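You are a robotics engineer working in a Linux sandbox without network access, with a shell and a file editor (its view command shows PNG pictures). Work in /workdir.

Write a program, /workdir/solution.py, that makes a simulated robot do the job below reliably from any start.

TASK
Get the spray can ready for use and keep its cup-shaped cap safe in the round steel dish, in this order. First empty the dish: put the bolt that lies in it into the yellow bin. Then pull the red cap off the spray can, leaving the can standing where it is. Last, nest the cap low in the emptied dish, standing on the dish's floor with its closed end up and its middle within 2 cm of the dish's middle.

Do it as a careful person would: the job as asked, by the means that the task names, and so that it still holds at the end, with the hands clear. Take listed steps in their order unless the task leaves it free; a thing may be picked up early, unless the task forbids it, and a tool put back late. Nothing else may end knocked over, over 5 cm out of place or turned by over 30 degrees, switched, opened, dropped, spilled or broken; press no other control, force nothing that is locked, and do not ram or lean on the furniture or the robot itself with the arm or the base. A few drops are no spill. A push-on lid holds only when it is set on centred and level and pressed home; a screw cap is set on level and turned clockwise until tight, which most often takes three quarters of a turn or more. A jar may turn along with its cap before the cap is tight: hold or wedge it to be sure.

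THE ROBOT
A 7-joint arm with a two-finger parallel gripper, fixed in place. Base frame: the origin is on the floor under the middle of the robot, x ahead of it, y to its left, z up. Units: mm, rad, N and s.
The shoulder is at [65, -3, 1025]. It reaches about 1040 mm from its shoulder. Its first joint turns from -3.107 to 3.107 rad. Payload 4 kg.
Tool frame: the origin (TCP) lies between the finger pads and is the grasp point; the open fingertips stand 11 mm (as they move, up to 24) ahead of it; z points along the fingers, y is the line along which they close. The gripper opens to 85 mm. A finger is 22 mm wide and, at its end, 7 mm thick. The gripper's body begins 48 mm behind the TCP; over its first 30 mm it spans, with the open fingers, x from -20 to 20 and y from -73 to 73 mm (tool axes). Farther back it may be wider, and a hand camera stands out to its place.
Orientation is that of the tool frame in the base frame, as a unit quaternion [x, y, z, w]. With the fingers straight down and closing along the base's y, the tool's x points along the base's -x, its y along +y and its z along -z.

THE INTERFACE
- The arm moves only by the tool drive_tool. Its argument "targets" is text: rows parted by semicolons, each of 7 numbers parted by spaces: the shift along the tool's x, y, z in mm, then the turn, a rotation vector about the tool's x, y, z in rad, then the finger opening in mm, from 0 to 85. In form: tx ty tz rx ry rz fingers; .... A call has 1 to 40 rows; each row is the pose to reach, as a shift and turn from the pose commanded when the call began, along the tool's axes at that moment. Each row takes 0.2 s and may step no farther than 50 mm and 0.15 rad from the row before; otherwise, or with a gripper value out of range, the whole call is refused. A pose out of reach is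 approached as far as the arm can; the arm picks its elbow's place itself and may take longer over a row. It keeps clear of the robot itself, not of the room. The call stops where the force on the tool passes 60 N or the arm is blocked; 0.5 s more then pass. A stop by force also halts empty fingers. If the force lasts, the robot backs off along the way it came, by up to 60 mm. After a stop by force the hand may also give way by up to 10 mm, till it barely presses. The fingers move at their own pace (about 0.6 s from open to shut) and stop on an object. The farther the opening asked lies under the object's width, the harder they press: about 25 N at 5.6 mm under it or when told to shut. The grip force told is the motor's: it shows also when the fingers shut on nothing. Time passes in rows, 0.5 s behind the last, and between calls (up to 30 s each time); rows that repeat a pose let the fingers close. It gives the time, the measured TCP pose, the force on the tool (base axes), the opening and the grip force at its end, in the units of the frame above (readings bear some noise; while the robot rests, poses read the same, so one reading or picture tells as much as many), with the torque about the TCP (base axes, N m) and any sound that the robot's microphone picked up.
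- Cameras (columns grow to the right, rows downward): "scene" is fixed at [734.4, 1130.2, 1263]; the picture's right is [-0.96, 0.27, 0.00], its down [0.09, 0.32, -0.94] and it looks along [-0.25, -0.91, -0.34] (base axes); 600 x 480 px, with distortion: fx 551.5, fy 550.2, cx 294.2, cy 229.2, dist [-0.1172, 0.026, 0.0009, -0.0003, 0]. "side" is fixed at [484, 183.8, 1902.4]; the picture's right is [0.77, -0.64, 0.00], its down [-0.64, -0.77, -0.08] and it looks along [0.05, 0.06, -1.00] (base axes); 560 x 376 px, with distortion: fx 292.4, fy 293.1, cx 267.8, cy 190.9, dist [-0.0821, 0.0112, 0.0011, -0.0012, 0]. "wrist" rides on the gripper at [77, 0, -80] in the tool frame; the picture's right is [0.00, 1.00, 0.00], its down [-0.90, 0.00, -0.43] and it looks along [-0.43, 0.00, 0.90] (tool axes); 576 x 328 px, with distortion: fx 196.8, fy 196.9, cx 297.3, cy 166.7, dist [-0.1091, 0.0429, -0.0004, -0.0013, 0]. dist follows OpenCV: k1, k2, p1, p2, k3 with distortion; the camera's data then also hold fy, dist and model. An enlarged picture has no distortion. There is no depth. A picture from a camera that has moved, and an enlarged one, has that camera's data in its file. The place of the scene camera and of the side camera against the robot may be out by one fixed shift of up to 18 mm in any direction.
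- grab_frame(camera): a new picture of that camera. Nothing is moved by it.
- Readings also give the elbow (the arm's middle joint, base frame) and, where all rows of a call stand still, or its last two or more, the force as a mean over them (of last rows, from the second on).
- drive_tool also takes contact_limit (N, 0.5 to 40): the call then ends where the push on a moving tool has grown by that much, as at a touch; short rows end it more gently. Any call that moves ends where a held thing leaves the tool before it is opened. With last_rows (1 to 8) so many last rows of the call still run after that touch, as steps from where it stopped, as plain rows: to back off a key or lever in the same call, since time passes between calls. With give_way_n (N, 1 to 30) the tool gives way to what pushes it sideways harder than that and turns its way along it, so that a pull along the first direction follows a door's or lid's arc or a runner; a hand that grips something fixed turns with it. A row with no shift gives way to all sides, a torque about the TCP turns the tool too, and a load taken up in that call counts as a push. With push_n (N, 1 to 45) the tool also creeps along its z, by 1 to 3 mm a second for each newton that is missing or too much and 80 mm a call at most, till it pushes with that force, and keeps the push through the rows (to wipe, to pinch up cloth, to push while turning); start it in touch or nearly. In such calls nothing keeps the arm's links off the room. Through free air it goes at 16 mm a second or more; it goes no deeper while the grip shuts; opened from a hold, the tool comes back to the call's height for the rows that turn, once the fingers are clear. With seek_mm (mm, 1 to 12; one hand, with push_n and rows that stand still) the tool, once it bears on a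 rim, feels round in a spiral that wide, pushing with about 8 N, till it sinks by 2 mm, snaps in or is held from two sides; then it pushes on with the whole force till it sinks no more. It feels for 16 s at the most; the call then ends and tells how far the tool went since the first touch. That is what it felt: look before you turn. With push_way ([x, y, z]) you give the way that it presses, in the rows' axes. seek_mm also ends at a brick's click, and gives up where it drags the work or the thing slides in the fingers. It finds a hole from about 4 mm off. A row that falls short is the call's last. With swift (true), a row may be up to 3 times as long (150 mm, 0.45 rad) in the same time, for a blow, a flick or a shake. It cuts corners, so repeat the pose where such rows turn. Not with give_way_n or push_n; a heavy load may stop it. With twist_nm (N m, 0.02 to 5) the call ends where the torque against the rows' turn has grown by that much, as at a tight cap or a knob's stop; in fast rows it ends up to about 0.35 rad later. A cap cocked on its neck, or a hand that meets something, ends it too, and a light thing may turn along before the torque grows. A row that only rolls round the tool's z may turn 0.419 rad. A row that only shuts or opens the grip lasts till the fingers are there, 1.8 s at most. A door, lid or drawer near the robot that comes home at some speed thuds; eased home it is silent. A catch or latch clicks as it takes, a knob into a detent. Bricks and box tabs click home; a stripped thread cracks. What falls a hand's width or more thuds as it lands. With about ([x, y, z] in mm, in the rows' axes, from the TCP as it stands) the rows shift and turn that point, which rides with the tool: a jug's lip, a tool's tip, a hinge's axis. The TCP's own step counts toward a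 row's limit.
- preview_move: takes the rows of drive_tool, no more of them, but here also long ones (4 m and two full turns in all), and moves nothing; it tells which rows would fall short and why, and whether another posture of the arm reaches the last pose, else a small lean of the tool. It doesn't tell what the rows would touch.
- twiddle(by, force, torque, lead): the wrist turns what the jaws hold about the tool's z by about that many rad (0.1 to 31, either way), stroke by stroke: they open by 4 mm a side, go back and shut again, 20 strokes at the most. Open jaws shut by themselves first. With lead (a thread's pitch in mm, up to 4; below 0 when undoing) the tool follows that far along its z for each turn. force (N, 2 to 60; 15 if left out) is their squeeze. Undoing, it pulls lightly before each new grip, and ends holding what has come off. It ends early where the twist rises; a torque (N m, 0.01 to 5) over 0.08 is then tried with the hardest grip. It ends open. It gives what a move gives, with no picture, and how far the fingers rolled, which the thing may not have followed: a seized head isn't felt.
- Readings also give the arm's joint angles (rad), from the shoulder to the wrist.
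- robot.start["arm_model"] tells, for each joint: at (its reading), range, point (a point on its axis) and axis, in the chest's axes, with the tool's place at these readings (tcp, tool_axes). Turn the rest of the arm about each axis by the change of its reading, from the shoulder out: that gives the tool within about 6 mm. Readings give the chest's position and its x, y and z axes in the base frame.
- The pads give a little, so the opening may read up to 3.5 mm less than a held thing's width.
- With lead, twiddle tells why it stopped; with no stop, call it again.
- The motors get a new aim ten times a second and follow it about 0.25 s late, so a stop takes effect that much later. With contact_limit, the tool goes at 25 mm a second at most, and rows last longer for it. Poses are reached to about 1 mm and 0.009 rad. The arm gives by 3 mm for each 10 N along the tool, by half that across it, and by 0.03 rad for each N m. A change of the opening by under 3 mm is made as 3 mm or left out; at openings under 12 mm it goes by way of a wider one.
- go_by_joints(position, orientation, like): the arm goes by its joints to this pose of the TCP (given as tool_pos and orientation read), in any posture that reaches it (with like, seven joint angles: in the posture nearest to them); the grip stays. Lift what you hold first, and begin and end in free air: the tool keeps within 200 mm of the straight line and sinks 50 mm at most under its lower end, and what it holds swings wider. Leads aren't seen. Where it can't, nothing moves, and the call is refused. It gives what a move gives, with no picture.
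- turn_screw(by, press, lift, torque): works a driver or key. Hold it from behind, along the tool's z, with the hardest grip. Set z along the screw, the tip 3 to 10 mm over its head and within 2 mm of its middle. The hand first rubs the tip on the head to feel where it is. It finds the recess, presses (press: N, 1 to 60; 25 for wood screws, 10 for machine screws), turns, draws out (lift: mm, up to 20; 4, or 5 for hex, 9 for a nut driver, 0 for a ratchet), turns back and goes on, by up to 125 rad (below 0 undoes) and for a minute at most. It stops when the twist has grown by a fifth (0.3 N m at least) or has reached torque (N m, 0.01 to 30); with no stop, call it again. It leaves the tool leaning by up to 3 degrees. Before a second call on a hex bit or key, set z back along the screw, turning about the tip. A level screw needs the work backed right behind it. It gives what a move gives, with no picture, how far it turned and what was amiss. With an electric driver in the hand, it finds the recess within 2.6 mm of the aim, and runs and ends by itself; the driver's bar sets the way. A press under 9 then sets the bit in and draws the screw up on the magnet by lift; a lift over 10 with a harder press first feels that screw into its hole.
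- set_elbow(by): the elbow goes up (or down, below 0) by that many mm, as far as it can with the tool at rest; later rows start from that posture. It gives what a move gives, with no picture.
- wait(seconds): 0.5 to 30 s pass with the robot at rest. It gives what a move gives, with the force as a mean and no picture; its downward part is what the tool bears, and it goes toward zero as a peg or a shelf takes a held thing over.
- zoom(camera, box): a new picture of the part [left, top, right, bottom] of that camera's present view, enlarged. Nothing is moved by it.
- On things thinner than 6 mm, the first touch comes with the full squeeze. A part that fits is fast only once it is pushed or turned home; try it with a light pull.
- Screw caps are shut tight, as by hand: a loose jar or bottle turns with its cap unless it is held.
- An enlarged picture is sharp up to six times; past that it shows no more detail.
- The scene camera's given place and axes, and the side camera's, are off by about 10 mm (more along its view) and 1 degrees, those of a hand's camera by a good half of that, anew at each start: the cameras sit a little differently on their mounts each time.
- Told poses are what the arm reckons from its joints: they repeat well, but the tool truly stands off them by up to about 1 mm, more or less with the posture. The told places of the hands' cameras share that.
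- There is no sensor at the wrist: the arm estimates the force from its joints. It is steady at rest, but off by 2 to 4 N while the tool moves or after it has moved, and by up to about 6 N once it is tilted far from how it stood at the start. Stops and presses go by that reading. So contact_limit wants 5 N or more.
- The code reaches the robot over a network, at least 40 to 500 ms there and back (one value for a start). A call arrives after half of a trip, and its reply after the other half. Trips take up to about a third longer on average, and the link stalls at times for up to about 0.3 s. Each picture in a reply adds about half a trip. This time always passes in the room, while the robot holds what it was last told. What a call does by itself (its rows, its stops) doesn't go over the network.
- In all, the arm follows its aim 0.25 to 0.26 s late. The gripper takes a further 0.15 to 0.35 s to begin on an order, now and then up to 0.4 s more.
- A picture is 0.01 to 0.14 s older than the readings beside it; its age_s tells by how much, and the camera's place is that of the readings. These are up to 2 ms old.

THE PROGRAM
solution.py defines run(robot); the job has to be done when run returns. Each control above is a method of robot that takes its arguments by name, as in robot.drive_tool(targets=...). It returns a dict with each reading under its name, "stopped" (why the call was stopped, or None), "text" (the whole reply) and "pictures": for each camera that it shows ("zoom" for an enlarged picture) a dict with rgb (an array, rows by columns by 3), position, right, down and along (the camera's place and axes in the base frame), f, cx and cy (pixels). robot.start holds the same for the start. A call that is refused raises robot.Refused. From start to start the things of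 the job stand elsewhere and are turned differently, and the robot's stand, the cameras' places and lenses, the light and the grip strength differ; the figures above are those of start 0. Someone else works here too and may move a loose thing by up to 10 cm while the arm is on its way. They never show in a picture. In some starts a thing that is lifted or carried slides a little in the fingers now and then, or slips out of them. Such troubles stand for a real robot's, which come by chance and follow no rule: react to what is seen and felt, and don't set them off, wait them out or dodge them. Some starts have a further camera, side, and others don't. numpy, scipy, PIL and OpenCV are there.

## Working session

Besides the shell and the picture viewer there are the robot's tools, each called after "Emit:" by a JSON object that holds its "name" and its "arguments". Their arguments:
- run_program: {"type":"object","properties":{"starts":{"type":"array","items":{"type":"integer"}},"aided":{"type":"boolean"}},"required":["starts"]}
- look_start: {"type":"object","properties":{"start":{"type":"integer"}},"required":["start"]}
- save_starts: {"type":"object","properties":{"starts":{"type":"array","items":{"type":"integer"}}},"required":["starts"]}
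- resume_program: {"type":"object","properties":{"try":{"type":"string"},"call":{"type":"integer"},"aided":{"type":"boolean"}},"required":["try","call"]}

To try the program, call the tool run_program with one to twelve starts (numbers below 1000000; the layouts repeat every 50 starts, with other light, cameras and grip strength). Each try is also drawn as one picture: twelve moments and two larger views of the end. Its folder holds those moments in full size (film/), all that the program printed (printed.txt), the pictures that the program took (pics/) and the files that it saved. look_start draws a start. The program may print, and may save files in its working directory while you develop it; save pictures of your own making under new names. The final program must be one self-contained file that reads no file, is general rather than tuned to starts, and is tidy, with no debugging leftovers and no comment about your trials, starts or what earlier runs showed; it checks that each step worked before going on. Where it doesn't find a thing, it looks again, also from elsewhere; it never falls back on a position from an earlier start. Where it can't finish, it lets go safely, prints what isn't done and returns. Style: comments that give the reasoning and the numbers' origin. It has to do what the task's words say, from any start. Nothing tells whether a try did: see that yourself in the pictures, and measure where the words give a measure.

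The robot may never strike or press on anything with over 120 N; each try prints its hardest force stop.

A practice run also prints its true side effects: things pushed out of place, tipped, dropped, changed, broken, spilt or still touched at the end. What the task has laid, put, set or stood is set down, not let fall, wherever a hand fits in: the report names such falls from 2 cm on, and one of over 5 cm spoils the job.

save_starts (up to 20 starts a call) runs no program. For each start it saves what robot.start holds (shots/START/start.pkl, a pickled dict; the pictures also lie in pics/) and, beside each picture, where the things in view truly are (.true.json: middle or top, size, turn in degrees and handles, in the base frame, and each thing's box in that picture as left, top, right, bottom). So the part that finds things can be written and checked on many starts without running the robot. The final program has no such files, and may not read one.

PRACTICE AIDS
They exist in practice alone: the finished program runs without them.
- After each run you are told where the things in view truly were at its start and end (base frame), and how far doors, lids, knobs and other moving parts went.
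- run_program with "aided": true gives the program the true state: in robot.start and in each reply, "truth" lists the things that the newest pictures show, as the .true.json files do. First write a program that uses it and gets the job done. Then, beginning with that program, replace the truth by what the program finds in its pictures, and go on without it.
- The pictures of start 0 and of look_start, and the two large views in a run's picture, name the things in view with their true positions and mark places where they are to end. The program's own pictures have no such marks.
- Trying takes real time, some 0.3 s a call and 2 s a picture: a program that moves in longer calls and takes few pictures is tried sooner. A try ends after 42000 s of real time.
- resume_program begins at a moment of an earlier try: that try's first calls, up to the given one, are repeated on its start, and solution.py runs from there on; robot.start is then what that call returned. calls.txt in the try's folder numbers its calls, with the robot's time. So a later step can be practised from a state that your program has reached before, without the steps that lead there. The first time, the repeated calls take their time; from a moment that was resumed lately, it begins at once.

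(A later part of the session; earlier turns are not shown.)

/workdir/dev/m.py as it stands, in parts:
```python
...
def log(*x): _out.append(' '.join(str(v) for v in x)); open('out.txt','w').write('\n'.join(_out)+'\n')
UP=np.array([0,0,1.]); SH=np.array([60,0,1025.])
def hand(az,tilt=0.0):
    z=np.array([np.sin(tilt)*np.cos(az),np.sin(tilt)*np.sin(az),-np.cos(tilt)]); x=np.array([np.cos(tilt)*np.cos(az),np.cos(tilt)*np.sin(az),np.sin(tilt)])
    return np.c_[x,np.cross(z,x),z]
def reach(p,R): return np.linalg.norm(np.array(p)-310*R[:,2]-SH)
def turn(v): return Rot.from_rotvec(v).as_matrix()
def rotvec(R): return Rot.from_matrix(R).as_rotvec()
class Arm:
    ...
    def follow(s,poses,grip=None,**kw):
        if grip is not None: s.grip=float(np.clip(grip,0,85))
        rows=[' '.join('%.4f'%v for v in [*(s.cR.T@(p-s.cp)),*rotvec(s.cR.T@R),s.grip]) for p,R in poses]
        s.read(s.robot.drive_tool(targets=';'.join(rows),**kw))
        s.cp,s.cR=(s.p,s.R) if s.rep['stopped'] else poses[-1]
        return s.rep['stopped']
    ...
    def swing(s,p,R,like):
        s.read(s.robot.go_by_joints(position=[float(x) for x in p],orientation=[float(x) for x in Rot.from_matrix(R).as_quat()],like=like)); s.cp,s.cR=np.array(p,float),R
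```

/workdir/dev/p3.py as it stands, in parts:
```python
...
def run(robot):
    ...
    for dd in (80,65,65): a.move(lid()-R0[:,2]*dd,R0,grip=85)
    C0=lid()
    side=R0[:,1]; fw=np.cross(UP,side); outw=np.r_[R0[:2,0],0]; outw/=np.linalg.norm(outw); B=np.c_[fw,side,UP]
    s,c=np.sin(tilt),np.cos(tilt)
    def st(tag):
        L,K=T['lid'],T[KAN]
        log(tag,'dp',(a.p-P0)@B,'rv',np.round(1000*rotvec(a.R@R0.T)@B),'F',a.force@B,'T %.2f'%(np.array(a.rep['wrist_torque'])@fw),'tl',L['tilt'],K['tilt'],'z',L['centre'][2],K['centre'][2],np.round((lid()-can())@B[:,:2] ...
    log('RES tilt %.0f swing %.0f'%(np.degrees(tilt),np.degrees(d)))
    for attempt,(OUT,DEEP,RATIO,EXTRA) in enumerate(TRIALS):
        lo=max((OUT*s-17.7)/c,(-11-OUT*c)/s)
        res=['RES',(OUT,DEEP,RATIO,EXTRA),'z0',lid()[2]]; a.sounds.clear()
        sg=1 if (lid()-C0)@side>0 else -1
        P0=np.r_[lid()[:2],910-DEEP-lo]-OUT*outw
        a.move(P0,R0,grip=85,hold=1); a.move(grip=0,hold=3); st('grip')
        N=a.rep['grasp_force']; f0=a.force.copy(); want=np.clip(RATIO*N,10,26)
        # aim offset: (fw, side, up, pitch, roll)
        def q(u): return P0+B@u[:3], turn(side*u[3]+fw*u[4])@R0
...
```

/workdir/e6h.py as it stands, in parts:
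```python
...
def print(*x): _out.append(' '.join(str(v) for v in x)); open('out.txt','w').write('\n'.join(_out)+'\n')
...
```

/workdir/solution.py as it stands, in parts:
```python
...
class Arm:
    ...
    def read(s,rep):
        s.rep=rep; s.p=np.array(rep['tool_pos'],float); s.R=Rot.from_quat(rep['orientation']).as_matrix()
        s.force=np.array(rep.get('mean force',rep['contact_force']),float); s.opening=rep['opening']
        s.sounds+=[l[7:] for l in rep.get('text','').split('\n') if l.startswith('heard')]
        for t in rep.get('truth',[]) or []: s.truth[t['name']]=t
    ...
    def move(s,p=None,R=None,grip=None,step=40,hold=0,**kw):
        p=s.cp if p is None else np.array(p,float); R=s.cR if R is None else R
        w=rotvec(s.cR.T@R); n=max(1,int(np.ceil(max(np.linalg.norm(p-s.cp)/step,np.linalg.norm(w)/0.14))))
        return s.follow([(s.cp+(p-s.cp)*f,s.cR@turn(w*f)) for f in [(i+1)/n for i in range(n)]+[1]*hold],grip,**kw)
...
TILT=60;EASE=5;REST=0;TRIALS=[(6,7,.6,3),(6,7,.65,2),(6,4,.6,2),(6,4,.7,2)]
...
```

Emit:
{"name": "run_program", "arguments": {"starts": [0,7,10,13], "aided": true}}

```text
start 0: the program ran to its end; ended at 116 s after 74 calls; force stops 0; side effects: lubricant can/cap is still touched; picture: runs/030_start0/film.png
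truly, at the start (base frame, mm): bolt middle [585.0, 250.0, 803.0], turned -90.0 degrees; parts bin middle [567.0, 26.0, 842.0], turned 123.0 degrees; penetrating oil can middle [620.0, 684.0, 861.0], turned -120.0 degrees; lid middle [620.0, 684.0, 933.0], turned -120.0 degrees; parts dish top [585.0, 250.0, 794.0], turned -90.0 degrees
truly, at the end (base frame, mm): bolt middle [585.0, 250.0, 803.0], turned -90.0 degrees; parts bin middle [567.0, 26.0, 842.0], turned 123.0 degrees; penetrating oil can middle [589.0, 713.0, 862.0], turned -118.0 degrees; lid middle [589.0, 712.0, 933.0], turned -117.0 degrees; parts dish top [585.0, 250.0, 794.0], turned -90.0 degrees; nipple tray middle [605.0, 970.0, 788.0], turned -90.0 degrees

start 7: the program ran to its end; ended at 141 s after 88 calls; force stops 0; side effects: none; picture: runs/030_start7/film.png
truly, at the start (base frame, mm): bolt middle [535.0, 250.0, 803.0], turned -90.0 degrees; parts bin middle [517.0, -150.0, 842.0], turned -121.0 degrees; penetrating oil can middle [483.0, 561.0, 861.0], turned 154.0 degrees; lid middle [483.0, 561.0, 933.0], turned 154.0 degrees; parts dish top [535.0, 250.0, 794.0], turned -90.0 degrees; steel parts dish middle [535.0, 250.0, 801.0], turned -90.0 degrees
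truly, at the end (base frame, mm): bolt middle [535.0, 250.0, 803.0], turned -90.0 degrees; parts bin middle [517.0, -150.0, 842.0], turned -121.0 degrees; penetrating oil can middle [481.0, 556.0, 861.0], turned 152.0 degrees; lid middle [481.0, 556.0, 932.0], turned 155.0 degrees; parts dish top [535.0, 250.0, 794.0], turned -90.0 degrees; steel parts dish middle [535.0, 250.0, 801.0], turned -90.0 degrees

start 10: the program ran to its end; ended at 97 s after 72 calls; force stops 0; side effects: none; picture: runs/030_start10/film.png
truly, at the start (base frame, mm): bolt middle [535.0, 200.0, 803.0], turned -90.0 degrees; parts bin middle [522.0, -173.0, 842.0], turned -145.0 degrees; penetrating oil can middle [529.0, 543.0, 861.0], turned -2.0 degrees; lid middle [529.0, 543.0, 933.0], turned -2.0 degrees; parts dish top [535.0, 200.0, 794.0], turned -90.0 degrees; steel parts dish middle [535.0, 200.0, 801.0], turned -90.0 degrees
truly, at the end (base frame, mm): bolt middle [535.0, 200.0, 803.0], turned -90.0 degrees; parts bin middle [522.0, -173.0, 842.0], turned -145.0 degrees; penetrating oil can middle [542.0, 543.0, 861.0], turned -11.0 degrees; lid middle [542.0, 543.0, 932.0], turned -12.0 degrees; parts dish top [535.0, 200.0, 794.0], turned -90.0 degrees; steel parts dish middle [535.0, 200.0, 801.0], turned -90.0 degrees; nipple tray middle [555.0, 920.0, 788.0], turned -90.0 degrees

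start 13: the program ran to its end; ended at 144 s after 83 calls; force stops 0; side effects: none; picture: runs/030_start13/film.png
truly, at the start (base frame, mm): bolt middle [535.0, 200.0, 803.0], turned -90.0 degrees; parts bin middle [557.0, -228.0, 842.0], turned -162.0 degrees; penetrating oil can middle [626.0, 531.0, 861.0], turned -45.0 degrees; lid middle [626.0, 531.0, 933.0], turned -45.0 degrees; parts dish top [535.0, 200.0, 794.0], turned -90.0 degrees
truly, at the end (base frame, mm): bolt middle [535.0, 200.0, 803.0], turned -90.0 degrees; parts bin middle [557.0, -228.0, 842.0], turned -162.0 degrees; penetrating oil can middle [649.0, 514.0, 863.0], turned -42.0 degrees; lid middle [645.0, 512.0, 935.0], turned -38.0 degrees; parts dish top [535.0, 200.0, 794.0], turned -90.0 degrees; steel parts dish middle [535.0, 200.0, 801.0], turned -90.0 degrees; large brown leaf middle [1021.0, 522.0, 782.0], turned -90.0 degrees; hang tag cord middle [1026.0, 610.0, 782.0]; printed hang tag middle [987.0, 716.0, 780.0], turned -90.0 degrees; nipple tray middle [555.0, 920.0, 788.0], turned -90.0 degrees
```

```bash
cd /workdir; for d in runs/030_*; do echo $d; grep RES $d/out.txt | cut -c5- | tail -n +3; grep -B1 -A6 -m1 extra $d/out.txt | sed 's/  */ /g' | head -7; done
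```

```text
runs/030_start0
(6, 7, 0.6, 3) z0 933.0 | N 25 P 15 --- t 0.24 cant 5
(6, 7, 0.65, 2) z0 933.0 | N 25 P 14 --- t 0.24 cant 6
(6, 4, 0.6, 2) z0 933.0 | N 25 P 14 --- t 0.24 cant 6
(6, 4, 0.7, 2) z0 933.0 | N 25 P 16 --- t 0.24 cant 5
runs/030_start10
(6, 7, 0.6, 3) z0 933.0 | N 35 P 20 POP t 0.09 cant 0 dt 2 0 rel 0 861.0 lid 0 932.0 SNAP
(6, 7, 0.65, 2) z0 932.0 | N 35 P 23 --- t 0.24 cant 3
(6, 4, 0.6, 2) z0 932.0 | N 36 P 21 --- t 0.24 cant 8
(6, 4, 0.7, 2) z0 932.0 | N 36 P 25 --- t 0.24 cant 2
 roll -0.09 sh 2.4 dp [ 0.6 -1.2 -1.7] rv [-62. -0. 2.] F [ 1.2 -3.2 14.9] T 0.81 tl 1 0 z 933.0 861.0 [ 0. -1.] o 66.3 ['pop'] 
 extra dp [ 0.9 -0.7 -2.8] rv [-79. -0. 2.] F [ 1.4 -4.6 17.1] T 0.95 tl 1 0 z 933.0 861.0 [ 0. -1.] o 66.3 ['pop'] 
 extra dp [ 0.9 -0.7 -3.3] rv [-102. 10. 3.] F [ 4.2 -6.4 17.2] T 0.95 tl 1 0 z 933.0 861.0 [ 0. -1.] o 66.7 ['pop'] 
 extra dp [ 1. -0.9 -3.8] rv [-121. 6. 3.] F [ 4.3 -8. 18.1] T 1.01 tl 2 0 z 933.0 861.0 [ 0. -3.] o 66.7 ['pop'] 
 relax dp [ 0.1 0.2 -3.6] rv [-117. 0. 1.] F [ 1.1 -1.2 -0.7] T -0.27 tl 1 0 z 933.0 861.0 [ 0. -1.] o 66.7 ['pop'] 
 ease dp [ 0.2 0.3 -3.5] rv [-119. -3. 2.] F [ 0.8 -1. -1. ] T -0.21 tl 0 0 z 932.0 861.0 [0. 0.] o 72.2 ['snap'] 
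 level dp [ 0. -0.4 -0.7] rv [ 0. -2. 1.] F [-0.3 -0.2 -1. ] T -0.25 tl 0 0 z 932.0 861.0 [0. 0.] o 72.2 ['snap'] 
runs/030_start13
(6, 7, 0.6, 3) z0 933.0 | N 29 P 18 POP t 0.09 cant 0 dt 2 0 rel 1 861.0 lid 0 934.0 lift 946.0 1 861.0 ['pop']
(6, 7, 0.65, 2) z0 933.0 | N 30 P 20 --- t 0.24 cant 4
(6, 4, 0.6, 2) z0 933.0 | N 30 P 17 --- t 0.24 cant 5
(6, 4, 0.7, 2) z0 934.0 | N 30 P 19 --- t 0.24 cant 3
 roll -0.09 sh 2.2 dp [ 0.8 -0.3 -2.2] rv [-64. 7. -2.] F [-0.1 0.9 13.6] T 0.74 tl 1 0 z 933.0 861.0 [-0. -1.] o 66.4 ['pop'] 
 extra dp [ 0.6 -0.8 -2.7] rv [-83. 10. -4.] F [ 3. -0. 13.] T 0.81 tl 1 0 z 933.0 861.0 [-1. -2.] o 66.8 ['pop'] 
 extra dp [ 1. -0.8 -3.9] rv [-108. 3. -3.] F [ 2. -1.8 16.4] T 0.89 tl 1 0 z 933.0 861.0 [-0. -1.] o 66.8 ['pop'] 
 extra dp [-0.4 0.8 -5. ] rv [-137. 14. 2.] F [ 2.9 -2.8 16.3] T 0.93 tl 2 0 z 933.0 861.0 [-0. -3.] o 67.2 ['pop'] 
 relax dp [-0.2 -0.7 -5. ] rv [-134. -3. -1.] F [0.3 1. 1.9] T 0.22 tl 3 1 z 935.0 861.0 [-0. -3.] o 67.2 ['pop'] 
 ease dp [-0.4 0.1 -5. ] rv [-137. 4. -1.] F [0.2 1.5 1.1] T -0.04 tl 0 0 z 934.0 861.0 [ 1. -1.] o 72.4 ['pop'] 
 level dp [-0.7 -0.4 -0.3] rv [-6. 3. 0.] F [-0.2 1.3 0.9] T 0.03 tl 0 0 z 934.0 861.0 [0. 0.] o 72.4 ['pop'] 
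runs/030_start7
(6, 7, 0.6, 3) z0 933.0 | N 45 P 26 POP t 0.09 cant 0 dt 1 0 rel 0 861.0 lid 0 932.0 SNAP
(6, 7, 0.65, 2) z0 932.0 | N 44 P 26 --- t 0.24 cant 8
(6, 4, 0.6, 2) z0 932.0 | N 45 P 26 POP t 0.18 cant 0 dt 5 1 rel 1 861.0 lid 0 934.0 lift 947.0 2 861.0 ['pop']
(6, 4, 0.7, 2) z0 933.0 | N 45 P 25 POP t 0.15 cant 0 dt 1 0 rel 0 861.0 lid 0 932.0 SNAP
 roll -0.09 sh 3.4 dp [ 0.7 -1.1 -2.3] rv [-48. -1. 3.] F [-0.6 -4.7 21.8] T 0.93 tl 0 0 z 932.0 861.0 [ 0. -1.] o 65.5 ['pop'] 
 extra dp [ 0.4 -1.4 -2.9] rv [-69. -3. 3.] F [ 0.1 -7.1 22.4] T 1.09 tl 1 0 z 933.0 861.0 [ 0. -1.] o 66.0 ['pop'] 
 extra dp [ 0.4 -1.6 -3.6] rv [-90. 2. 3.] F [ 0.1 -8.8 22.6] T 1.25 tl 1 0 z 933.0 861.0 [-0. -2.] o 66.0 ['pop'] 
 extra dp [ 0.2 -1.7 -4.4] rv [-111. -2. 4.] F [ 1.4 -9.3 21.2] T 1.52 tl 1 0 z 933.0 861.0 [-0. -2.] o 66.3 ['pop'] 
 relax dp [ 0.3 -0.6 -4. ] rv [-104. -1. -1.] F [ 0.4 -2.4 -1.6] T -0.39 tl 1 0 z 933.0 861.0 [-1. -1.] o 66.3 ['pop'] 
 ease dp [ 0.4 -0.5 -4. ] rv [-96. -2. -1.] F [ 0.4 -2.1 -2.1] T -0.33 tl 0 0 z 932.0 861.0 [0. 0.] o 71.5 ['snap'] 
 level dp [0.1 0.1 0.2] rv [-5. -4. -2.] F [-1.1 -2.4 -2.8] T -0.26 tl 0 0 z 932.0 861.0 [0. 0.] o 71.5 ['snap'] 
```

```bash
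cd /workdir && grep -l "g=\|,g)" runs/0[12]*_start1/solution.py | head -20; python - <<'EOF'
s=open('dev/p3.py').read()
a=s.index("    for attempt,")
s=s[:a]+'''    P0=np.r_[lid()[:2],917]-6*outw; a.move(P0,R0,hold=1); r=[]
    for g in (62,59,56,50,40,20,5,0):
        a.move(grip=72,hold=1); a.move(grip=g,hold=3); r.append((g,a.opening,a.rep['grasp_force']))
    print(r)
    a.move(grip=72,hold=1); a.move(grip=0,hold=3)
    a.read(robot.twiddle(by=0.1,force=60)); print(a.rep['text'][:900])
'''
open('dev/p5.py','w').write(s)
EOF
./mk p5.py "TILT=60"
```

```text
runs/016_start1/solution.py
runs/017_start1/solution.py
runs/018_start1/solution.py
runs/019_start1/solution.py
runs/020_start1/solution.py
runs/021_start1/solution.py
runs/022_start1/solution.py
runs/023_start1/solution.py
runs/024_start1/solution.py
runs/025_start1/solution.py
```

Emit:
{"name": "run_program", "arguments": {"starts": [11], "aided": true}}

```text
start 11: the program ran to its end; ended at 52 s after 24 calls; force stops 0; side effects: lubricant can/cap is still touched; picture: runs/031_start11/film.png
truly, at the start (base frame, mm): bolt middle [535.0, 250.0, 803.0], turned -90.0 degrees; parts bin middle [573.0, -44.0, 842.0], turned -5.0 degrees; penetrating oil can middle [548.0, 414.0, 861.0], turned 30.0 degrees; lid middle [548.0, 414.0, 933.0], turned 30.0 degrees; parts dish top [535.0, 250.0, 794.0], turned -90.0 degrees
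truly, at the end (base frame, mm): bolt middle [535.0, 250.0, 803.0], turned -90.0 degrees; parts bin middle [573.0, -44.0, 842.0], turned -5.0 degrees; penetrating oil can middle [545.0, 421.0, 861.0], turned 31.0 degrees; lid middle [545.0, 420.0, 933.0], turned 31.0 degrees; parts dish top [535.0, 250.0, 794.0], turned -90.0 degrees; steel parts dish middle [535.0, 250.0, 801.0], turned -90.0 degrees
[(62, 65.5, 20.1), (59, 65.5, 20.3), (56, 65.5, 18.9), (50, 65.5, 20.6), (40, 65.5, 20.6), (20, 65.5, 20.7), (5, 65.5, 21.2), (0, 65.5, 20.5)]
time_s: 52.2
tool_pos: [542.4, 411.8, 916.6]
orientation: [0.853, 0.148, 0.482, -0.134]
contact_force: [2.0, -1.2, 1.9]
mean force: [2.22, -1.12, 2.38]
wrist_torque: [-0.07, 0.4, 0.29]
opening: 81.6
grasp_force: 0.4
joint angles: [1.087, 0.661, 0.278, 2.084, -0.489, -0.604, -0.056]
elbow: [186.1, 227.9, 1356.0]
chest position: [-0.2, 0.1, 1024.9]
chest axes: [[1.0, 0.0, 0.0], [0.0, 1.0, 0.0], [0.0, 0.0, 1.0]]
fingers rolled: 0.105
strokes: 1
```

```bash
cd /workdir && cat > dev/p6.py <<'EOF'
KAN='penetrating oil can'
def run(robot):
    a=Arm(robot); T=a.truth
    lid=lambda:np.array(T['lid']['centre'])
    can=lambda:np.array(T[KAN]['centre'])
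    def loose():
        s=' '.join(a.sounds); return s.rfind('pop')>s.rfind('snap')
    C=lid(); C0=C.copy(); az=np.arctan2(C[1],C[0]-60)
    tilt=np.radians(TILT)
    for d in -np.radians(np.arange(0,91,5)):
        R0=hand(az+d,tilt)
        if reach(C-70*R0[:,2]+[0,0,20],R0)>325: break
    W=C-310*R0[:,2]
    a.swing(C-90*R0[:,2]+[0,0,40],R0,[np.arctan2(W[1],W[0]-60),0.6,0,1.6,0,0.3,0])
    log('RES swing %.0f'%np.degrees(d),a.rep['joint angles'])
    for dd in (70,60,60): a.move(lid()-R0[:,2]*dd+[0,0,10],R0,grip=85)
    C0=lid()
    side=R0[:,1]; fw=np.cross(UP,side); outw=np.r_[R0[:2,0],0]; outw/=np.linalg.norm(outw); B=np.c_[fw,side,UP]
    s,c=np.sin(tilt),np.cos(tilt)
    def st(tag):
        L,K=T['lid'],T[KAN]
        log(tag,'dp',(a.p-P0)@B,'rv',np.round(1000*rotvec(a.R@R0.T)@B),'F',(a.force-f0)@B,'T %.2f'%((np.array(a.rep['wrist_torque'])-t0)@fw),'tl',L['tilt'],K['tilt'],'z',L['centre'][2],K['centre'][2],'o',a.opening,a.sounds[-1:],'STOP' if a.rep['stopped'] else '')
    for attempt,V in enumerate(TRIALS):
        globals().update(BASE); globals().update(V)
        lo=max((OUT*s-17.7)/c,(-11-OUT*c)/s)
        res=['RES',V,'z0',lid()[2]]; a.sounds.clear()
        sg=1 if (lid()-C0)@side>0 else -1
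        P0=np.r_[lid()[:2],910-DEEP-lo]-OUT*outw
        a.move(P0,R0,grip=85,hold=1); a.move(grip=0,hold=3); f0=a.force.copy(); t0=np.array(a.rep['wrist_torque']); st('grip')
        N=a.rep['grasp_force']; want=RATIO*N
        def q(u): return P0+B@u[:3], turn(side*u[3]+fw*u[4])@R0
        def meas(): r=rotvec(a.R@R0.T); return np.r_[(a.p-P0)@B,r@side,r@fw]
        def go(u1,n=3,hold=0):
            nonlocal u
            stop=a.follow([q(u+(u1-u)*min(1,(i+1)/n)) for i in range(n+hold)]); u=u1.copy()
            if stop: st('   stop'); a.follow([q(u)]*3)
        def step(want,dt,n=3,hold=0,ff=0):
            e=meas()-m0; miss=want-(a.force-f0)[2]
            go(u+[-FW*e[0],-COMP*e[1]-sg*ff,-miss/1.7,-FW*e[3],sg*dt],n,hold)
        u=np.zeros(5); m0=meas()
        for k in range(3):
            if want-(a.force-f0)[2]<1.5: break
            step(want,0,1,2); st(' press %.1f'%u[2])
        for k in range(NSTEP):
            step(want,.03,ROWS,ff=.7); st('  roll %.2f sh %.1f'%(u[4],u[1]))
            if loose(): break
        res+=['| N %.0f P %.0f'%(N,(a.force-f0)[2]),'POP' if loose() else '---','t %.2f'%abs(u[4]),'cant',T[KAN]['tilt']]
        if loose():
            for r in EXTRA: step(r*N,.025,ff=.3); st('  extra')
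            res+=['dt',T['lid']['tilt'],T[KAN]['tilt']]
            e=meas(); go(np.array([0,0,e[2],0,e[4]-sg*BACK]),3,1)
            st(' relax'); res+=['rel',T['lid']['tilt'],T[KAN]['tilt'],can()[2]]
            a.move(grip=a.opening+EASE,hold=3); st(' ease')
            a.move(*q(np.zeros(5)),hold=1); st(' level')
            a.move(grip=85,hold=1); st(' open')
        else:
            e=meas(); go(np.array([0,0,e[2]-2,0,0]),4,1); st(' back'); a.move(grip=85,hold=2); st(' open')
            if not loose(): log(*res); continue
        a.move(np.r_[P0[:2],938],R0,hold=1); st(' raised'); res+=['lid',T['lid']['tilt'],T['lid']['centre'][2]]
        if not loose(): log(*res,'SNAP'); continue
        a.move(grip=0,hold=3); st(' regrip')
        a.move(a.cp+[0,0,12],hold=1); st(' lift'); res+=['lift',T['lid']['centre'][2],T['lid']['tilt'],T[KAN]['centre'][2]]
        log(*res,a.sounds)
        if T['lid']['tilt']>10: break
        a.move(a.cp+np.r_[(can()-lid())[:2],0]); a.move(a.cp-[0,0,11]); a.move(grip=85,hold=2); a.move(grip=0,hold=3); p=a.cp.copy()
        for dz in range(-4,-33,-3):
            a.move(p+[0,0,dz],hold=1)
            if not loose(): break
        log('RES    reseat',dz,a.force[2]-f0[2],lid()[2])
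        a.move(p); a.move(grip=85,hold=2)
        if loose(): break
    a.move(grip=85,hold=2)
EOF
./mk p6.py "TILT=45;BASE=dict(OUT=7,DEEP=8,RATIO=.45,FW=.6,COMP=.7,NSTEP=6,ROWS=3,EXTRA=(.38,.3),BACK=0.01,EASE=5);TRIALS=[{},dict(FW=0),dict(DEEP=12),dict(RATIO=.36),dict(COMP=0,FW=0,NSTEP=7),dict(ROWS=1),dict(OUT=13)]"
```

```text
(no output)
```

Emit:
{"name": "run_program", "arguments": {"starts": [0,11,14,9], "aided": true}}

```text
start 0: the program ran to its end; ended at 143 s after 104 calls; force stops 0; side effects: none; picture: runs/032_start0/film.png
truly, at the start (base frame, mm): bolt middle [585.0, 250.0, 803.0], turned -90.0 degrees; parts bin middle [567.0, 26.0, 842.0], turned 123.0 degrees; penetrating oil can middle [620.0, 684.0, 861.0], turned -120.0 degrees; lid middle [620.0, 684.0, 933.0], turned -120.0 degrees; parts dish top [585.0, 250.0, 794.0], turned -90.0 degrees
truly, at the end (base frame, mm): bolt middle [585.0, 250.0, 803.0], turned -90.0 degrees; parts bin middle [567.0, 26.0, 842.0], turned 123.0 degrees; penetrating oil can middle [629.0, 681.0, 861.0], turned -122.0 degrees; lid middle [629.0, 681.0, 932.0], turned -124.0 degrees; parts dish top [585.0, 250.0, 794.0], turned -90.0 degrees; nipple tray middle [605.0, 970.0, 788.0], turned -90.0 degrees; steel parts dish middle [585.0, 250.0, 801.0], turned -90.0 degrees; printed hang tag middle [1037.0, 766.0, 780.0], turned -90.0 degrees

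start 11: the program ran to its end; ended at 168 s after 93 calls; force stops 0; side effects: none; picture: runs/032_start11/film.png
truly, at the start (base frame, mm): bolt middle [535.0, 250.0, 803.0], turned -90.0 degrees; parts bin middle [573.0, -44.0, 842.0], turned -5.0 degrees; penetrating oil can middle [548.0, 414.0, 861.0], turned 30.0 degrees; lid middle [548.0, 414.0, 933.0], turned 30.0 degrees; parts dish top [535.0, 250.0, 794.0], turned -90.0 degrees
truly, at the end (base frame, mm): bolt middle [535.0, 250.0, 803.0], turned -90.0 degrees; parts bin middle [573.0, -44.0, 842.0], turned -5.0 degrees; penetrating oil can middle [563.0, 396.0, 861.0], turned 29.0 degrees; lid middle [564.0, 396.0, 932.0], turned 28.0 degrees; parts dish top [535.0, 250.0, 794.0], turned -90.0 degrees; steel parts dish middle [535.0, 250.0, 801.0], turned -90.0 degrees

start 14: the program ran to its end; ended at 51 s after 35 calls; force stops 0; side effects: none; picture: runs/032_start14/film.png
truly, at the start (base frame, mm): bolt middle [485.0, 200.0, 803.0], turned -90.0 degrees; parts bin middle [528.0, -57.0, 842.0], turned 9.0 degrees; penetrating oil can middle [441.0, 355.0, 861.0], turned -12.0 degrees; lid middle [441.0, 355.0, 933.0], turned -12.0 degrees; parts dish top [485.0, 200.0, 794.0], turned -90.0 degrees; steel parts dish middle [485.0, 200.0, 801.0], turned -90.0 degrees
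truly, at the end (base frame, mm): bolt middle [485.0, 200.0, 803.0], turned -90.0 degrees; parts bin middle [528.0, -57.0, 842.0], turned 9.0 degrees; penetrating oil can middle [437.0, 354.0, 861.0], turned -13.0 degrees; lid middle [438.0, 354.0, 934.0], turned -21.0 degrees; parts dish top [485.0, 200.0, 794.0], turned -90.0 degrees; steel parts dish middle [485.0, 200.0, 801.0], turned -90.0 degrees

start 9: the program ran to its end; ended at 170 s after 98 calls; force stops 0; side effects: none; picture: runs/032_start9/film.png
truly, at the start (base frame, mm): bolt middle [535.0, 150.0, 803.0], turned -90.0 degrees; parts bin middle [493.0, -266.0, 842.0], turned -17.0 degrees; penetrating oil can middle [483.0, 449.0, 861.0], turned -56.0 degrees; lid middle [483.0, 449.0, 933.0], turned -56.0 degrees; parts dish top [535.0, 150.0, 794.0], turned -90.0 degrees; steel parts dish middle [535.0, 150.0, 801.0], turned -90.0 degrees
truly, at the end (base frame, mm): bolt middle [535.0, 150.0, 803.0], turned -90.0 degrees; parts bin middle [493.0, -266.0, 842.0], turned -17.0 degrees; penetrating oil can middle [495.0, 433.0, 861.0], turned -54.0 degrees; lid middle [495.0, 433.0, 932.0], turned -55.0 degrees; parts dish top [535.0, 150.0, 794.0], turned -90.0 degrees; steel parts dish middle [535.0, 150.0, 801.0], turned -90.0 degrees
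```

```bash
cd /workdir; for d in runs/032_*; do echo $d; grep RES $d/out.txt | cut -c5- ; done
```

```text
runs/032_start0
swing -0 [1.072, 0.792, 0.426, 1.028, -0.527, 0.613, 0.318]
{} z0 933.0 | N 25 P 9 POP t 0.12 cant 0 dt 3 2 rel 2 1 861.0 lid 1 933.0 SNAP
{'FW': 0} z0 933.0 | N 24 P 9 POP t 0.06 cant 0 dt 1 0 rel 1 0 861.0 lid 0 932.0 SNAP
{'DEEP': 12} z0 932.0 | N 25 P 10 --- t 0.18 cant 5
{'RATIO': 0.36} z0 932.0 | N 25 P 10 --- t 0.18 cant 7
{'COMP': 0, 'FW': 0, 'NSTEP': 7} z0 932.0 | N 25 P 12 --- t 0.21 cant 7
{'ROWS': 1} z0 932.0 | N 25 P 11 --- t 0.18 cant 6
{'OUT': 13} z0 932.0 | N 25 P 10 --- t 0.18 cant 3
runs/032_start11
swing -0 [0.506, 0.25, -0.236, 1.929, 0.311, 0.197, -0.288]
{} z0 933.0 | N 21 P 8 POP t 0.09 cant 0 dt 2 1 rel 1 0 861.0 lid 1 933.0 SNAP
{'FW': 0} z0 933.0 | N 21 P 6 POP t 0.06 cant 0 dt 1 1 rel 1 0 861.0 lid 0 932.0 SNAP
{'DEEP': 12} z0 932.0 | N 21 P 10 --- t 0.18 cant 3
{'RATIO': 0.36} z0 932.0 | N 21 P 9 --- t 0.18 cant 4
{'COMP': 0, 'FW': 0, 'NSTEP': 7} z0 932.0 | N 21 P 10 --- t 0.21 cant 6
{'ROWS': 1} z0 932.0 | N 21 P 9 --- t 0.18 cant 4
{'OUT': 13} z0 932.0 | N 21 P 7 --- t 0.18 cant 1
runs/032_start14
swing -10 [0.944, -0.005, -0.003, 2.224, 0.993, 0.316, -1.237]
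{} z0 933.0 | N 23 P 8 POP t 0.06 cant 0 dt 2 0 rel 2 0 861.0 lid 0 934.0 lift 946.0 1 861.0 ['pop']
   reseat -31 15.18 934.0
runs/032_start9
swing -0 [0.581, 0.202, -0.271, 1.997, 0.354, 0.171, -0.33]
{} z0 933.0 | N 25 P 9 POP t 0.09 cant 0 dt 2 2 rel 2 2 862.0 lid 0 932.0 SNAP
{'FW': 0} z0 932.0 | N 26 P 13 --- t 0.18 cant 6
{'DEEP': 12} z0 932.0 | N 26 P 13 --- t 0.18 cant 5
{'RATIO': 0.36} z0 932.0 | N 26 P 10 --- t 0.18 cant 6
{'COMP': 0, 'FW': 0, 'NSTEP': 7} z0 932.0 | N 26 P 12 --- t 0.21 cant 7
{'ROWS': 1} z0 932.0 | N 26 P 13 --- t 0.18 cant 6
{'OUT': 13} z0 932.0 | N 25 P 9 --- t 0.18 cant 4
```

```bash
cd /workdir && python - <<'EOF'
s=open('dev/p6.py').read()
s=s.replace("            a.move(grip=a.opening+EASE,hold=3); st(' ease')\n","""            if TW:
                a.read(robot.twiddle(by=sg*TW,force=TF)); a.cp,a.cR=a.p,a.R; a.grip=a.opening; st(' twiddle'); res+=['tw',T['lid']['tilt'],T[KAN]['tilt'],a.opening]
            else: a.move(grip=a.opening+EASE,hold=3); st(' ease')
""")
s=s.replace("    for attempt,V in","""    if PROBE:
        P0=np.r_[lid()[:2],915]-7*outw; a.move(P0,R0,hold=1); r=[]
        for g in (0,65.5,0,66,0,66.5,0,67,72,66,72,65.5,72,65,72,64.5,85):
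            a.move(grip=g,hold=3)
            if 60<g<70: r.append((g,a.opening,a.rep['grasp_force']))
        log('RES',r)
    for attempt,V in""")
open('dev/p7.py','w').write(s)
EOF
./mk p7.py "TILT=45;PROBE=1;BASE=dict(OUT=7,DEEP=8,RATIO=.45,FW=.6,COMP=.7,NSTEP=6,ROWS=3,EXTRA=(),BACK=0.0,EASE=5,TW=.15,TF=3);TRIALS=[{},dict(TW=.1),dict(TF=8)]"
```

```text
(no output)
```

Emit:
{"name": "run_program", "arguments": {"starts": [0,7,9], "aided": true}}

```text
start 0: the program ran to its end; ended at 91 s after 62 calls; force stops 0; side effects: none; picture: runs/033_start0/film.png
truly, at the start (base frame, mm): bolt middle [585.0, 250.0, 803.0], turned -90.0 degrees; parts bin middle [567.0, 26.0, 842.0], turned 123.0 degrees; penetrating oil can middle [620.0, 684.0, 861.0], turned -120.0 degrees; lid middle [620.0, 684.0, 933.0], turned -120.0 degrees; parts dish top [585.0, 250.0, 794.0], turned -90.0 degrees
truly, at the end (base frame, mm): bolt middle [585.0, 250.0, 803.0], turned -90.0 degrees; parts bin middle [567.0, 26.0, 842.0], turned 123.0 degrees; penetrating oil can middle [607.0, 694.0, 861.0], turned -119.0 degrees; lid middle [607.0, 694.0, 932.0], turned -119.0 degrees; parts dish top [585.0, 250.0, 794.0], turned -90.0 degrees; nipple tray middle [605.0, 970.0, 788.0], turned -90.0 degrees

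start 7: the program ran to its end; ended at 80 s after 39 calls; force stops 0; side effects: none; picture: runs/033_start7/film.png
truly, at the start (base frame, mm): bolt middle [535.0, 250.0, 803.0], turned -90.0 degrees; parts bin middle [517.0, -150.0, 842.0], turned -121.0 degrees; penetrating oil can middle [483.0, 561.0, 861.0], turned 154.0 degrees; lid middle [483.0, 561.0, 933.0], turned 154.0 degrees; parts dish top [535.0, 250.0, 794.0], turned -90.0 degrees; steel parts dish middle [535.0, 250.0, 801.0], turned -90.0 degrees
truly, at the end (base frame, mm): bolt middle [535.0, 250.0, 803.0], turned -90.0 degrees; parts bin middle [517.0, -150.0, 842.0], turned -121.0 degrees; penetrating oil can middle [494.0, 555.0, 861.0], turned 160.0 degrees; lid middle [497.0, 575.0, 933.0], turned 99.0 degrees; parts dish top [535.0, 250.0, 794.0], turned -90.0 degrees; steel parts dish middle [535.0, 250.0, 801.0], turned -90.0 degrees

start 9: the program ran to its end; ended at 125 s after 61 calls; force stops 0; side effects: none; picture: runs/033_start9/film.png
truly, at the start (base frame, mm): bolt middle [535.0, 150.0, 803.0], turned -90.0 degrees; parts bin middle [493.0, -266.0, 842.0], turned -17.0 degrees; penetrating oil can middle [483.0, 449.0, 861.0], turned -56.0 degrees; lid middle [483.0, 449.0, 933.0], turned -56.0 degrees; parts dish top [535.0, 150.0, 794.0], turned -90.0 degrees; steel parts dish middle [535.0, 150.0, 801.0], turned -90.0 degrees
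truly, at the end (base frame, mm): bolt middle [535.0, 150.0, 803.0], turned -90.0 degrees; parts bin middle [493.0, -266.0, 842.0], turned -17.0 degrees; penetrating oil can middle [487.0, 445.0, 861.0], turned -56.0 degrees; lid middle [487.0, 445.0, 932.0], turned -52.0 degrees; parts dish top [535.0, 150.0, 794.0], turned -90.0 degrees; steel parts dish middle [535.0, 150.0, 801.0], turned -90.0 degrees
```

```bash
cd /workdir; for d in runs/033_*; do echo $d; grep RES $d/out.txt | cut -c5- | tail -n +2; grep -B2 -m1 twiddle $d/out.txt | sed 's/  */ /g'; done
```

```text
runs/033_start0
[(65.5, 66.0, 0.2), (66, 66.0, 0.4), (66.5, 66.9, 0.4), (67, 66.9, 0.0), (66, 66.0, 0.0), (65.5, 66.0, 0.0), (65, 65.1, 0.1), (64.5, 65.1, 0.0)]
{} z0 933.0 | N 24 P 11 --- t 0.18 cant 5
{'TW': 0.1} z0 932.0 | N 24 P 12 --- t 0.18 cant 5
{'TF': 8} z0 932.0 | N 25 P 11 --- t 0.18 cant 4
runs/033_start7
[(65.5, 65.5, 0.0), (66, 66.3, 0.2), (66.5, 66.8, 0.1), (67, 66.8, 0.1), (66, 65.5, 0.1), (65.5, 65.5, 0.1), (65, 65.5, 2.3), (64.5, 65.5, 4.2)]
{} z0 933.0 | N 44 P 17 POP t 0.12 cant 1 dt 1 1 rel 1 1 861.0 tw 29 0 80.9 lid 29 932.0 lift 948.0 24 861.0 ['pop']
 roll -0.12 sh 7.2 dp [ 0.9 -2.6 -0.6] rv [-64. 4. 11.] F [ 3.5 -6.3 16.8] T 1.53 tl 1 1 z 933.0 861.0 o 65.5 ['pop'] 
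 relax dp [-0. -0.2 -0.7] rv [-60. 0. -5.] F [ 2. -0.8 0.8] T 0.08 tl 1 1 z 933.0 861.0 o 65.5 ['pop'] 
 twiddle dp [ 0.1 0. -0.1] rv [-177. -5. 108.] F [ 1.4 -0.4 1.1] T -0.18 tl 29 0 z 932.0 861.0 o 80.9 ['pop'] 
runs/033_start9
[(65.5, 66.1, 0.0), (66, 66.4, 0.0), (66.5, 66.4, 0.0), (67, 67.3, 0.1), (66, 66.4, 0.0), (65.5, 66.4, 0.1), (65, 65.5, 0.3), (64.5, 65.5, 2.3)]
{} z0 933.0 | N 26 P 9 POP t 0.09 cant 0 dt 1 0 rel 1 0 861.0 tw 2 2 81.5 lid 1 933.0 SNAP
{'TW': 0.1} z0 933.0 | N 26 P 10 POP t 0.06 cant 0 dt 0 0 rel 0 0 861.0 tw 0 0 80.9 lid 0 932.0 SNAP
{'TF': 8} z0 932.0 | N 26 P 13 --- t 0.18 cant 4
 roll -0.09 sh 3.6 dp [ 0.9 -0. -1.7] rv [-64. 2. -1.] F [-0. -1.6 9.2] T 0.83 tl 1 0 z 933.0 861.0 o 66.1 ['pop'] 
 relax dp [-0.1 -0.1 -1.4] rv [-66. 4. -3.] F [ 0.9 1.1 -0. ] T 0.06 tl 1 0 z 933.0 861.0 o 66.1 ['pop'] 
 twiddle dp [-0.1 0.5 -1.5] rv [-166. -4. 109.] F [-1.6 0.1 0.9] T 0.02 tl 2 2 z 934.0 862.0 o 81.5 ['snap'] 
```

```bash
cd /workdir && python - <<'EOF'
s=open('dev/p6.py').read()
a=s.index("            a.move(grip=a.opening+EASE"); b=s.index("        else:\n            e=meas(); go(np.array([0,0,e[2]-2")
s=s[:a]+'''            w=a.opening; r=[]
            for dl in (3,2.5,2,1.5,1,.5,0):
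                a.move(grip=w-dl,hold=3); r.append((dl,a.rep['grasp_force'])); st(' light %.1f G %.1f'%(dl,a.rep['grasp_force']))
                if a.rep['grasp_force']<FL: break
                a.move(grip=0,hold=1)
            res+=[r]
            if XR: go(u+[0,0,33*XR,0,sg*XR],4,1); st(' xroll G %.1f'%a.rep['grasp_force']); res+=['x',T['lid']['tilt'],T[KAN]['tilt']]
            for k in range(3): go(u+[0,0,5,0,-u[4]*(k>0)/(3-k)],4); st(' up G %.1f'%a.rep['grasp_force']); res+=[(lid()[2],can()[2])]
            a.move(grip=0,hold=3); a.move(a.cp+[0,0,10],hold=1); st(' lift'); res+=['lift',lid()[2],T['lid']['tilt'],can()[2],a.sounds]
            log(*res)
            if can()[2]<863: return
            a.move(*q(np.array([0,0,e[2],0,0])),hold=1); a.move(grip=85,hold=2)
            if loose(): return
            continue
'''+s[b:]
open('dev/p8.py','w').write(s)
EOF
./mk p8.py "TILT=45;BASE=dict(OUT=7,DEEP=8,RATIO=.45,FW=.6,COMP=.7,NSTEP=6,ROWS=3,EXTRA=(),BACK=0.0,EASE=5,FL=4.5,XR=0.05);TRIALS=[{},{},{}]"
```

```text
(no output)
```

Emit:
{"name": "run_program", "arguments": {"starts": [0,7,9,11], "aided": true}}

```text
start 0: the program ran to its end; ended at 82 s after 59 calls; force stops 0; side effects: none; picture: runs/034_start0/film.png
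truly, at the start (base frame, mm): bolt middle [585.0, 250.0, 803.0], turned -90.0 degrees; parts bin middle [567.0, 26.0, 842.0], turned 123.0 degrees; penetrating oil can middle [620.0, 684.0, 861.0], turned -120.0 degrees; lid middle [620.0, 684.0, 933.0], turned -120.0 degrees; parts dish top [585.0, 250.0, 794.0], turned -90.0 degrees
truly, at the end (base frame, mm): bolt middle [585.0, 250.0, 803.0], turned -90.0 degrees; parts bin middle [567.0, 26.0, 842.0], turned 123.0 degrees; penetrating oil can middle [622.0, 684.0, 861.0], turned -119.0 degrees; lid middle [622.0, 684.0, 932.0], turned -121.0 degrees; parts dish top [585.0, 250.0, 794.0], turned -90.0 degrees; nipple tray middle [605.0, 970.0, 788.0], turned -90.0 degrees; steel parts dish middle [585.0, 250.0, 801.0], turned -90.0 degrees

start 7: the program ran to its end; ended at 104 s after 60 calls; force stops 0; side effects: none; picture: runs/034_start7/film.png
truly, at the start (base frame, mm): bolt middle [535.0, 250.0, 803.0], turned -90.0 degrees; parts bin middle [517.0, -150.0, 842.0], turned -121.0 degrees; penetrating oil can middle [483.0, 561.0, 861.0], turned 154.0 degrees; lid middle [483.0, 561.0, 933.0], turned 154.0 degrees; parts dish top [535.0, 250.0, 794.0], turned -90.0 degrees; steel parts dish middle [535.0, 250.0, 801.0], turned -90.0 degrees
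truly, at the end (base frame, mm): bolt middle [535.0, 250.0, 803.0], turned -90.0 degrees; parts bin middle [517.0, -150.0, 842.0], turned -121.0 degrees; penetrating oil can middle [469.0, 561.0, 861.0], turned 154.0 degrees; lid middle [469.0, 561.0, 932.0], turned 153.0 degrees; parts dish top [535.0, 250.0, 794.0], turned -90.0 degrees; steel parts dish middle [535.0, 250.0, 801.0], turned -90.0 degrees; nipple tray middle [555.0, 970.0, 788.0], turned -90.0 degrees

start 9: the program ran to its end; ended at 101 s after 53 calls; force stops 0; side effects: none; picture: runs/034_start9/film.png
truly, at the start (base frame, mm): bolt middle [535.0, 150.0, 803.0], turned -90.0 degrees; parts bin middle [493.0, -266.0, 842.0], turned -17.0 degrees; penetrating oil can middle [483.0, 449.0, 861.0], turned -56.0 degrees; lid middle [483.0, 449.0, 933.0], turned -56.0 degrees; parts dish top [535.0, 150.0, 794.0], turned -90.0 degrees; steel parts dish middle [535.0, 150.0, 801.0], turned -90.0 degrees
truly, at the end (base frame, mm): bolt middle [535.0, 150.0, 803.0], turned -90.0 degrees; parts bin middle [493.0, -266.0, 842.0], turned -17.0 degrees; penetrating oil can middle [471.0, 458.0, 861.0], turned -52.0 degrees; lid middle [471.0, 459.0, 932.0], turned -53.0 degrees; parts dish top [535.0, 150.0, 794.0], turned -90.0 degrees; steel parts dish middle [535.0, 150.0, 801.0], turned -90.0 degrees; nipple tray middle [555.0, 870.0, 788.0], turned -90.0 degrees

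start 11: the program ran to its end; ended at 108 s after 60 calls; force stops 0; side effects: none; picture: runs/034_start11/film.png
truly, at the start (base frame, mm): bolt middle [535.0, 250.0, 803.0], turned -90.0 degrees; parts bin middle [573.0, -44.0, 842.0], turned -5.0 degrees; penetrating oil can middle [548.0, 414.0, 861.0], turned 30.0 degrees; lid middle [548.0, 414.0, 933.0], turned 30.0 degrees; parts dish top [535.0, 250.0, 794.0], turned -90.0 degrees
truly, at the end (base frame, mm): bolt middle [535.0, 250.0, 803.0], turned -90.0 degrees; parts bin middle [573.0, -44.0, 842.0], turned -5.0 degrees; penetrating oil can middle [552.0, 408.0, 861.0], turned 30.0 degrees; lid middle [552.0, 408.0, 932.0], turned 29.0 degrees; parts dish top [535.0, 250.0, 794.0], turned -90.0 degrees; steel parts dish middle [535.0, 250.0, 801.0], turned -90.0 degrees
```

```bash
cd /workdir; for d in runs/034_*; do echo $d; grep RES $d/out.txt | cut -c5- | tail -n +2 | sed 's/np.float64//g'; done; grep -A11 -m1 relax runs/034_start9/out.txt | sed 's/  */ /g'
```

```text
runs/034_start0
{} z0 933.0 | N 25 P 9 POP t 0.12 cant 0 dt 1 0 rel 1 0 861.0 [(3, 24.7), (2.5, 24.2), (2, 24.9), (1.5, 19.0), (1, 3.3)] x 2 2 ((935.0), (863.0)) ((935.0), (863.0)) ((933.0), (862.0)) lift 945.0 2 873.0 ['pop', 'snap']
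{} z0 932.0 | N 25 P 12 --- t 0.18 cant 6
{} z0 932.0 | N 25 P 11 --- t 0.18 cant 6
runs/034_start11
{} z0 933.0 | N 21 P 8 POP t 0.09 cant 0 dt 1 0 rel 1 0 861.0 [(3, 21.1), (2.5, 20.5), (2, 20.6), (1.5, 20.3), (1, 0.7)] x 2 1 ((934.0), (862.0)) ((934.0), (862.0)) ((933.0), (862.0)) lift 943.0 1 871.0 ['pop', 'snap']
{} z0 933.0 | N 21 P 9 --- t 0.18 cant 5
{} z0 932.0 | N 21 P 9 --- t 0.18 cant 6
runs/034_start7
{} z0 933.0 | N 44 P 18 POP t 0.12 cant 1 dt 1 1 rel 1 1 861.0 [(3, 19.1), (2.5, 19.2), (2, 19.1), (1.5, 16.7), (1, 4.8), (0.5, 4.3)] x 3 3 ((936.0), (865.0)) ((939.0), (867.0)) ((942.0), (871.0)) lift 953.0 3 882.0 ['pop', 'snap']
{} z0 932.0 | N 45 P 21 --- t 0.18 cant 4
{} z0 932.0 | N 44 P 22 --- t 0.18 cant 4
runs/034_start9
{} z0 933.0 | N 25 P 10 POP t 0.09 cant 0 dt 1 0 rel 0 0 861.0 [(3, 25.4), (2.5, 26.5), (2, 25.7), (1.5, 3.5)] x 3 3 ((938.0), (867.0)) ((944.0), (873.0)) ((949.0), (878.0)) lift 958.0 3 887.0 ['pop', 'snap']
{} z0 932.0 | N 26 P 14 --- t 0.18 cant 4
{} z0 932.0 | N 26 P 12 --- t 0.18 cant 4
 relax dp [ 0.4 0. -2.1] rv [-61. 4. -3.] F [ 1. -0.2 1.3] T 0.06 tl 0 0 z 933.0 861.0 o 66.1 ['pop'] 
 light 3.0 G 25.4 dp [ 0.6 0. -2.1] rv [-61. 4. -3.] F [ 0.9 -0.1 0.6] T 0.02 tl 0 0 z 933.0 861.0 o 66.1 ['pop'] 
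 light 2.5 G 26.5 dp [ 0.6 0. -2.1] rv [-61. 4. -3.] F [ 0.9 -0.1 0.5] T 0.03 tl 0 0 z 933.0 861.0 o 66.1 ['pop'] 
 light 2.0 G 25.7 dp [ 0.6 0. -2.1] rv [-61. 4. -3.] F [ 1. -0.1 0.5] T 0.05 tl 0 0 z 933.0 861.0 o 66.1 ['pop'] 
 light 1.5 G 3.5 dp [ 0.1 -0.1 -2.1] rv [-59. 4. -3.] F [ 1.3 -0.1 0.4] T 0.04 tl 0 0 z 933.0 861.0 o 66.1 ['snap'] 
 xroll G 20.0 dp [ 0.1 -0.3 -0.3] rv [-105. -0. -0.] F [ 0.8 -1.3 -0.1] T -0.00 tl 3 3 z 934.0 862.0 o 66.1 ['snap'] 
 up G 20.0 dp [0.1 0. 4. ] rv [-108. -1. -2.] F [ 0.9 -0.8 -3.3] T -0.05 tl 3 3 z 938.0 867.0 o 66.1 ['snap'] 
 up G 19.7 dp [-0.4 0.1 10.1] rv [-61. 2. -1.] F [ 0.5 -0.8 -4.2] T 0.04 tl 0 0 z 944.0 873.0 o 66.1 ['snap'] 
 up G 19.5 dp [ 0.9 0.1 15. ] rv [ 0. -0. 2.] F [-0.5 -0.5 -3.5] T 0.10 tl 3 3 z 949.0 878.0 o 66.1 ['snap'] 
 lift dp [ 0.5 0.1 24.4] rv [-2. -1. 1.] F [-0.5 -1.4 -3.3] T 0.00 tl 3 3 z 958.0 887.0 o 66.1 ['snap'] 
RES {} z0 933.0 | N 25 P 10 POP t 0.09 cant 0 dt 1 0 rel 0 0 861.0 [(3, 25.4), (2.5, 26.5), (2, 25.7), (1.5, 3.5)] x 3 3 (np.float64(938.0), np.float64(867.0)) (np.float64(944.0), np.float64(873.0)) (np.float64(949.0), np.float64(878.0)) lift 958.0 3 887.0 ['pop', 'snap']
grip dp [0.3 0.6 0.1] rv [-3. -2. 0.] F [0. 0. 0.] T 0.00 tl 0 0 z 933.0 861.0 o 65.5 [] 
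```

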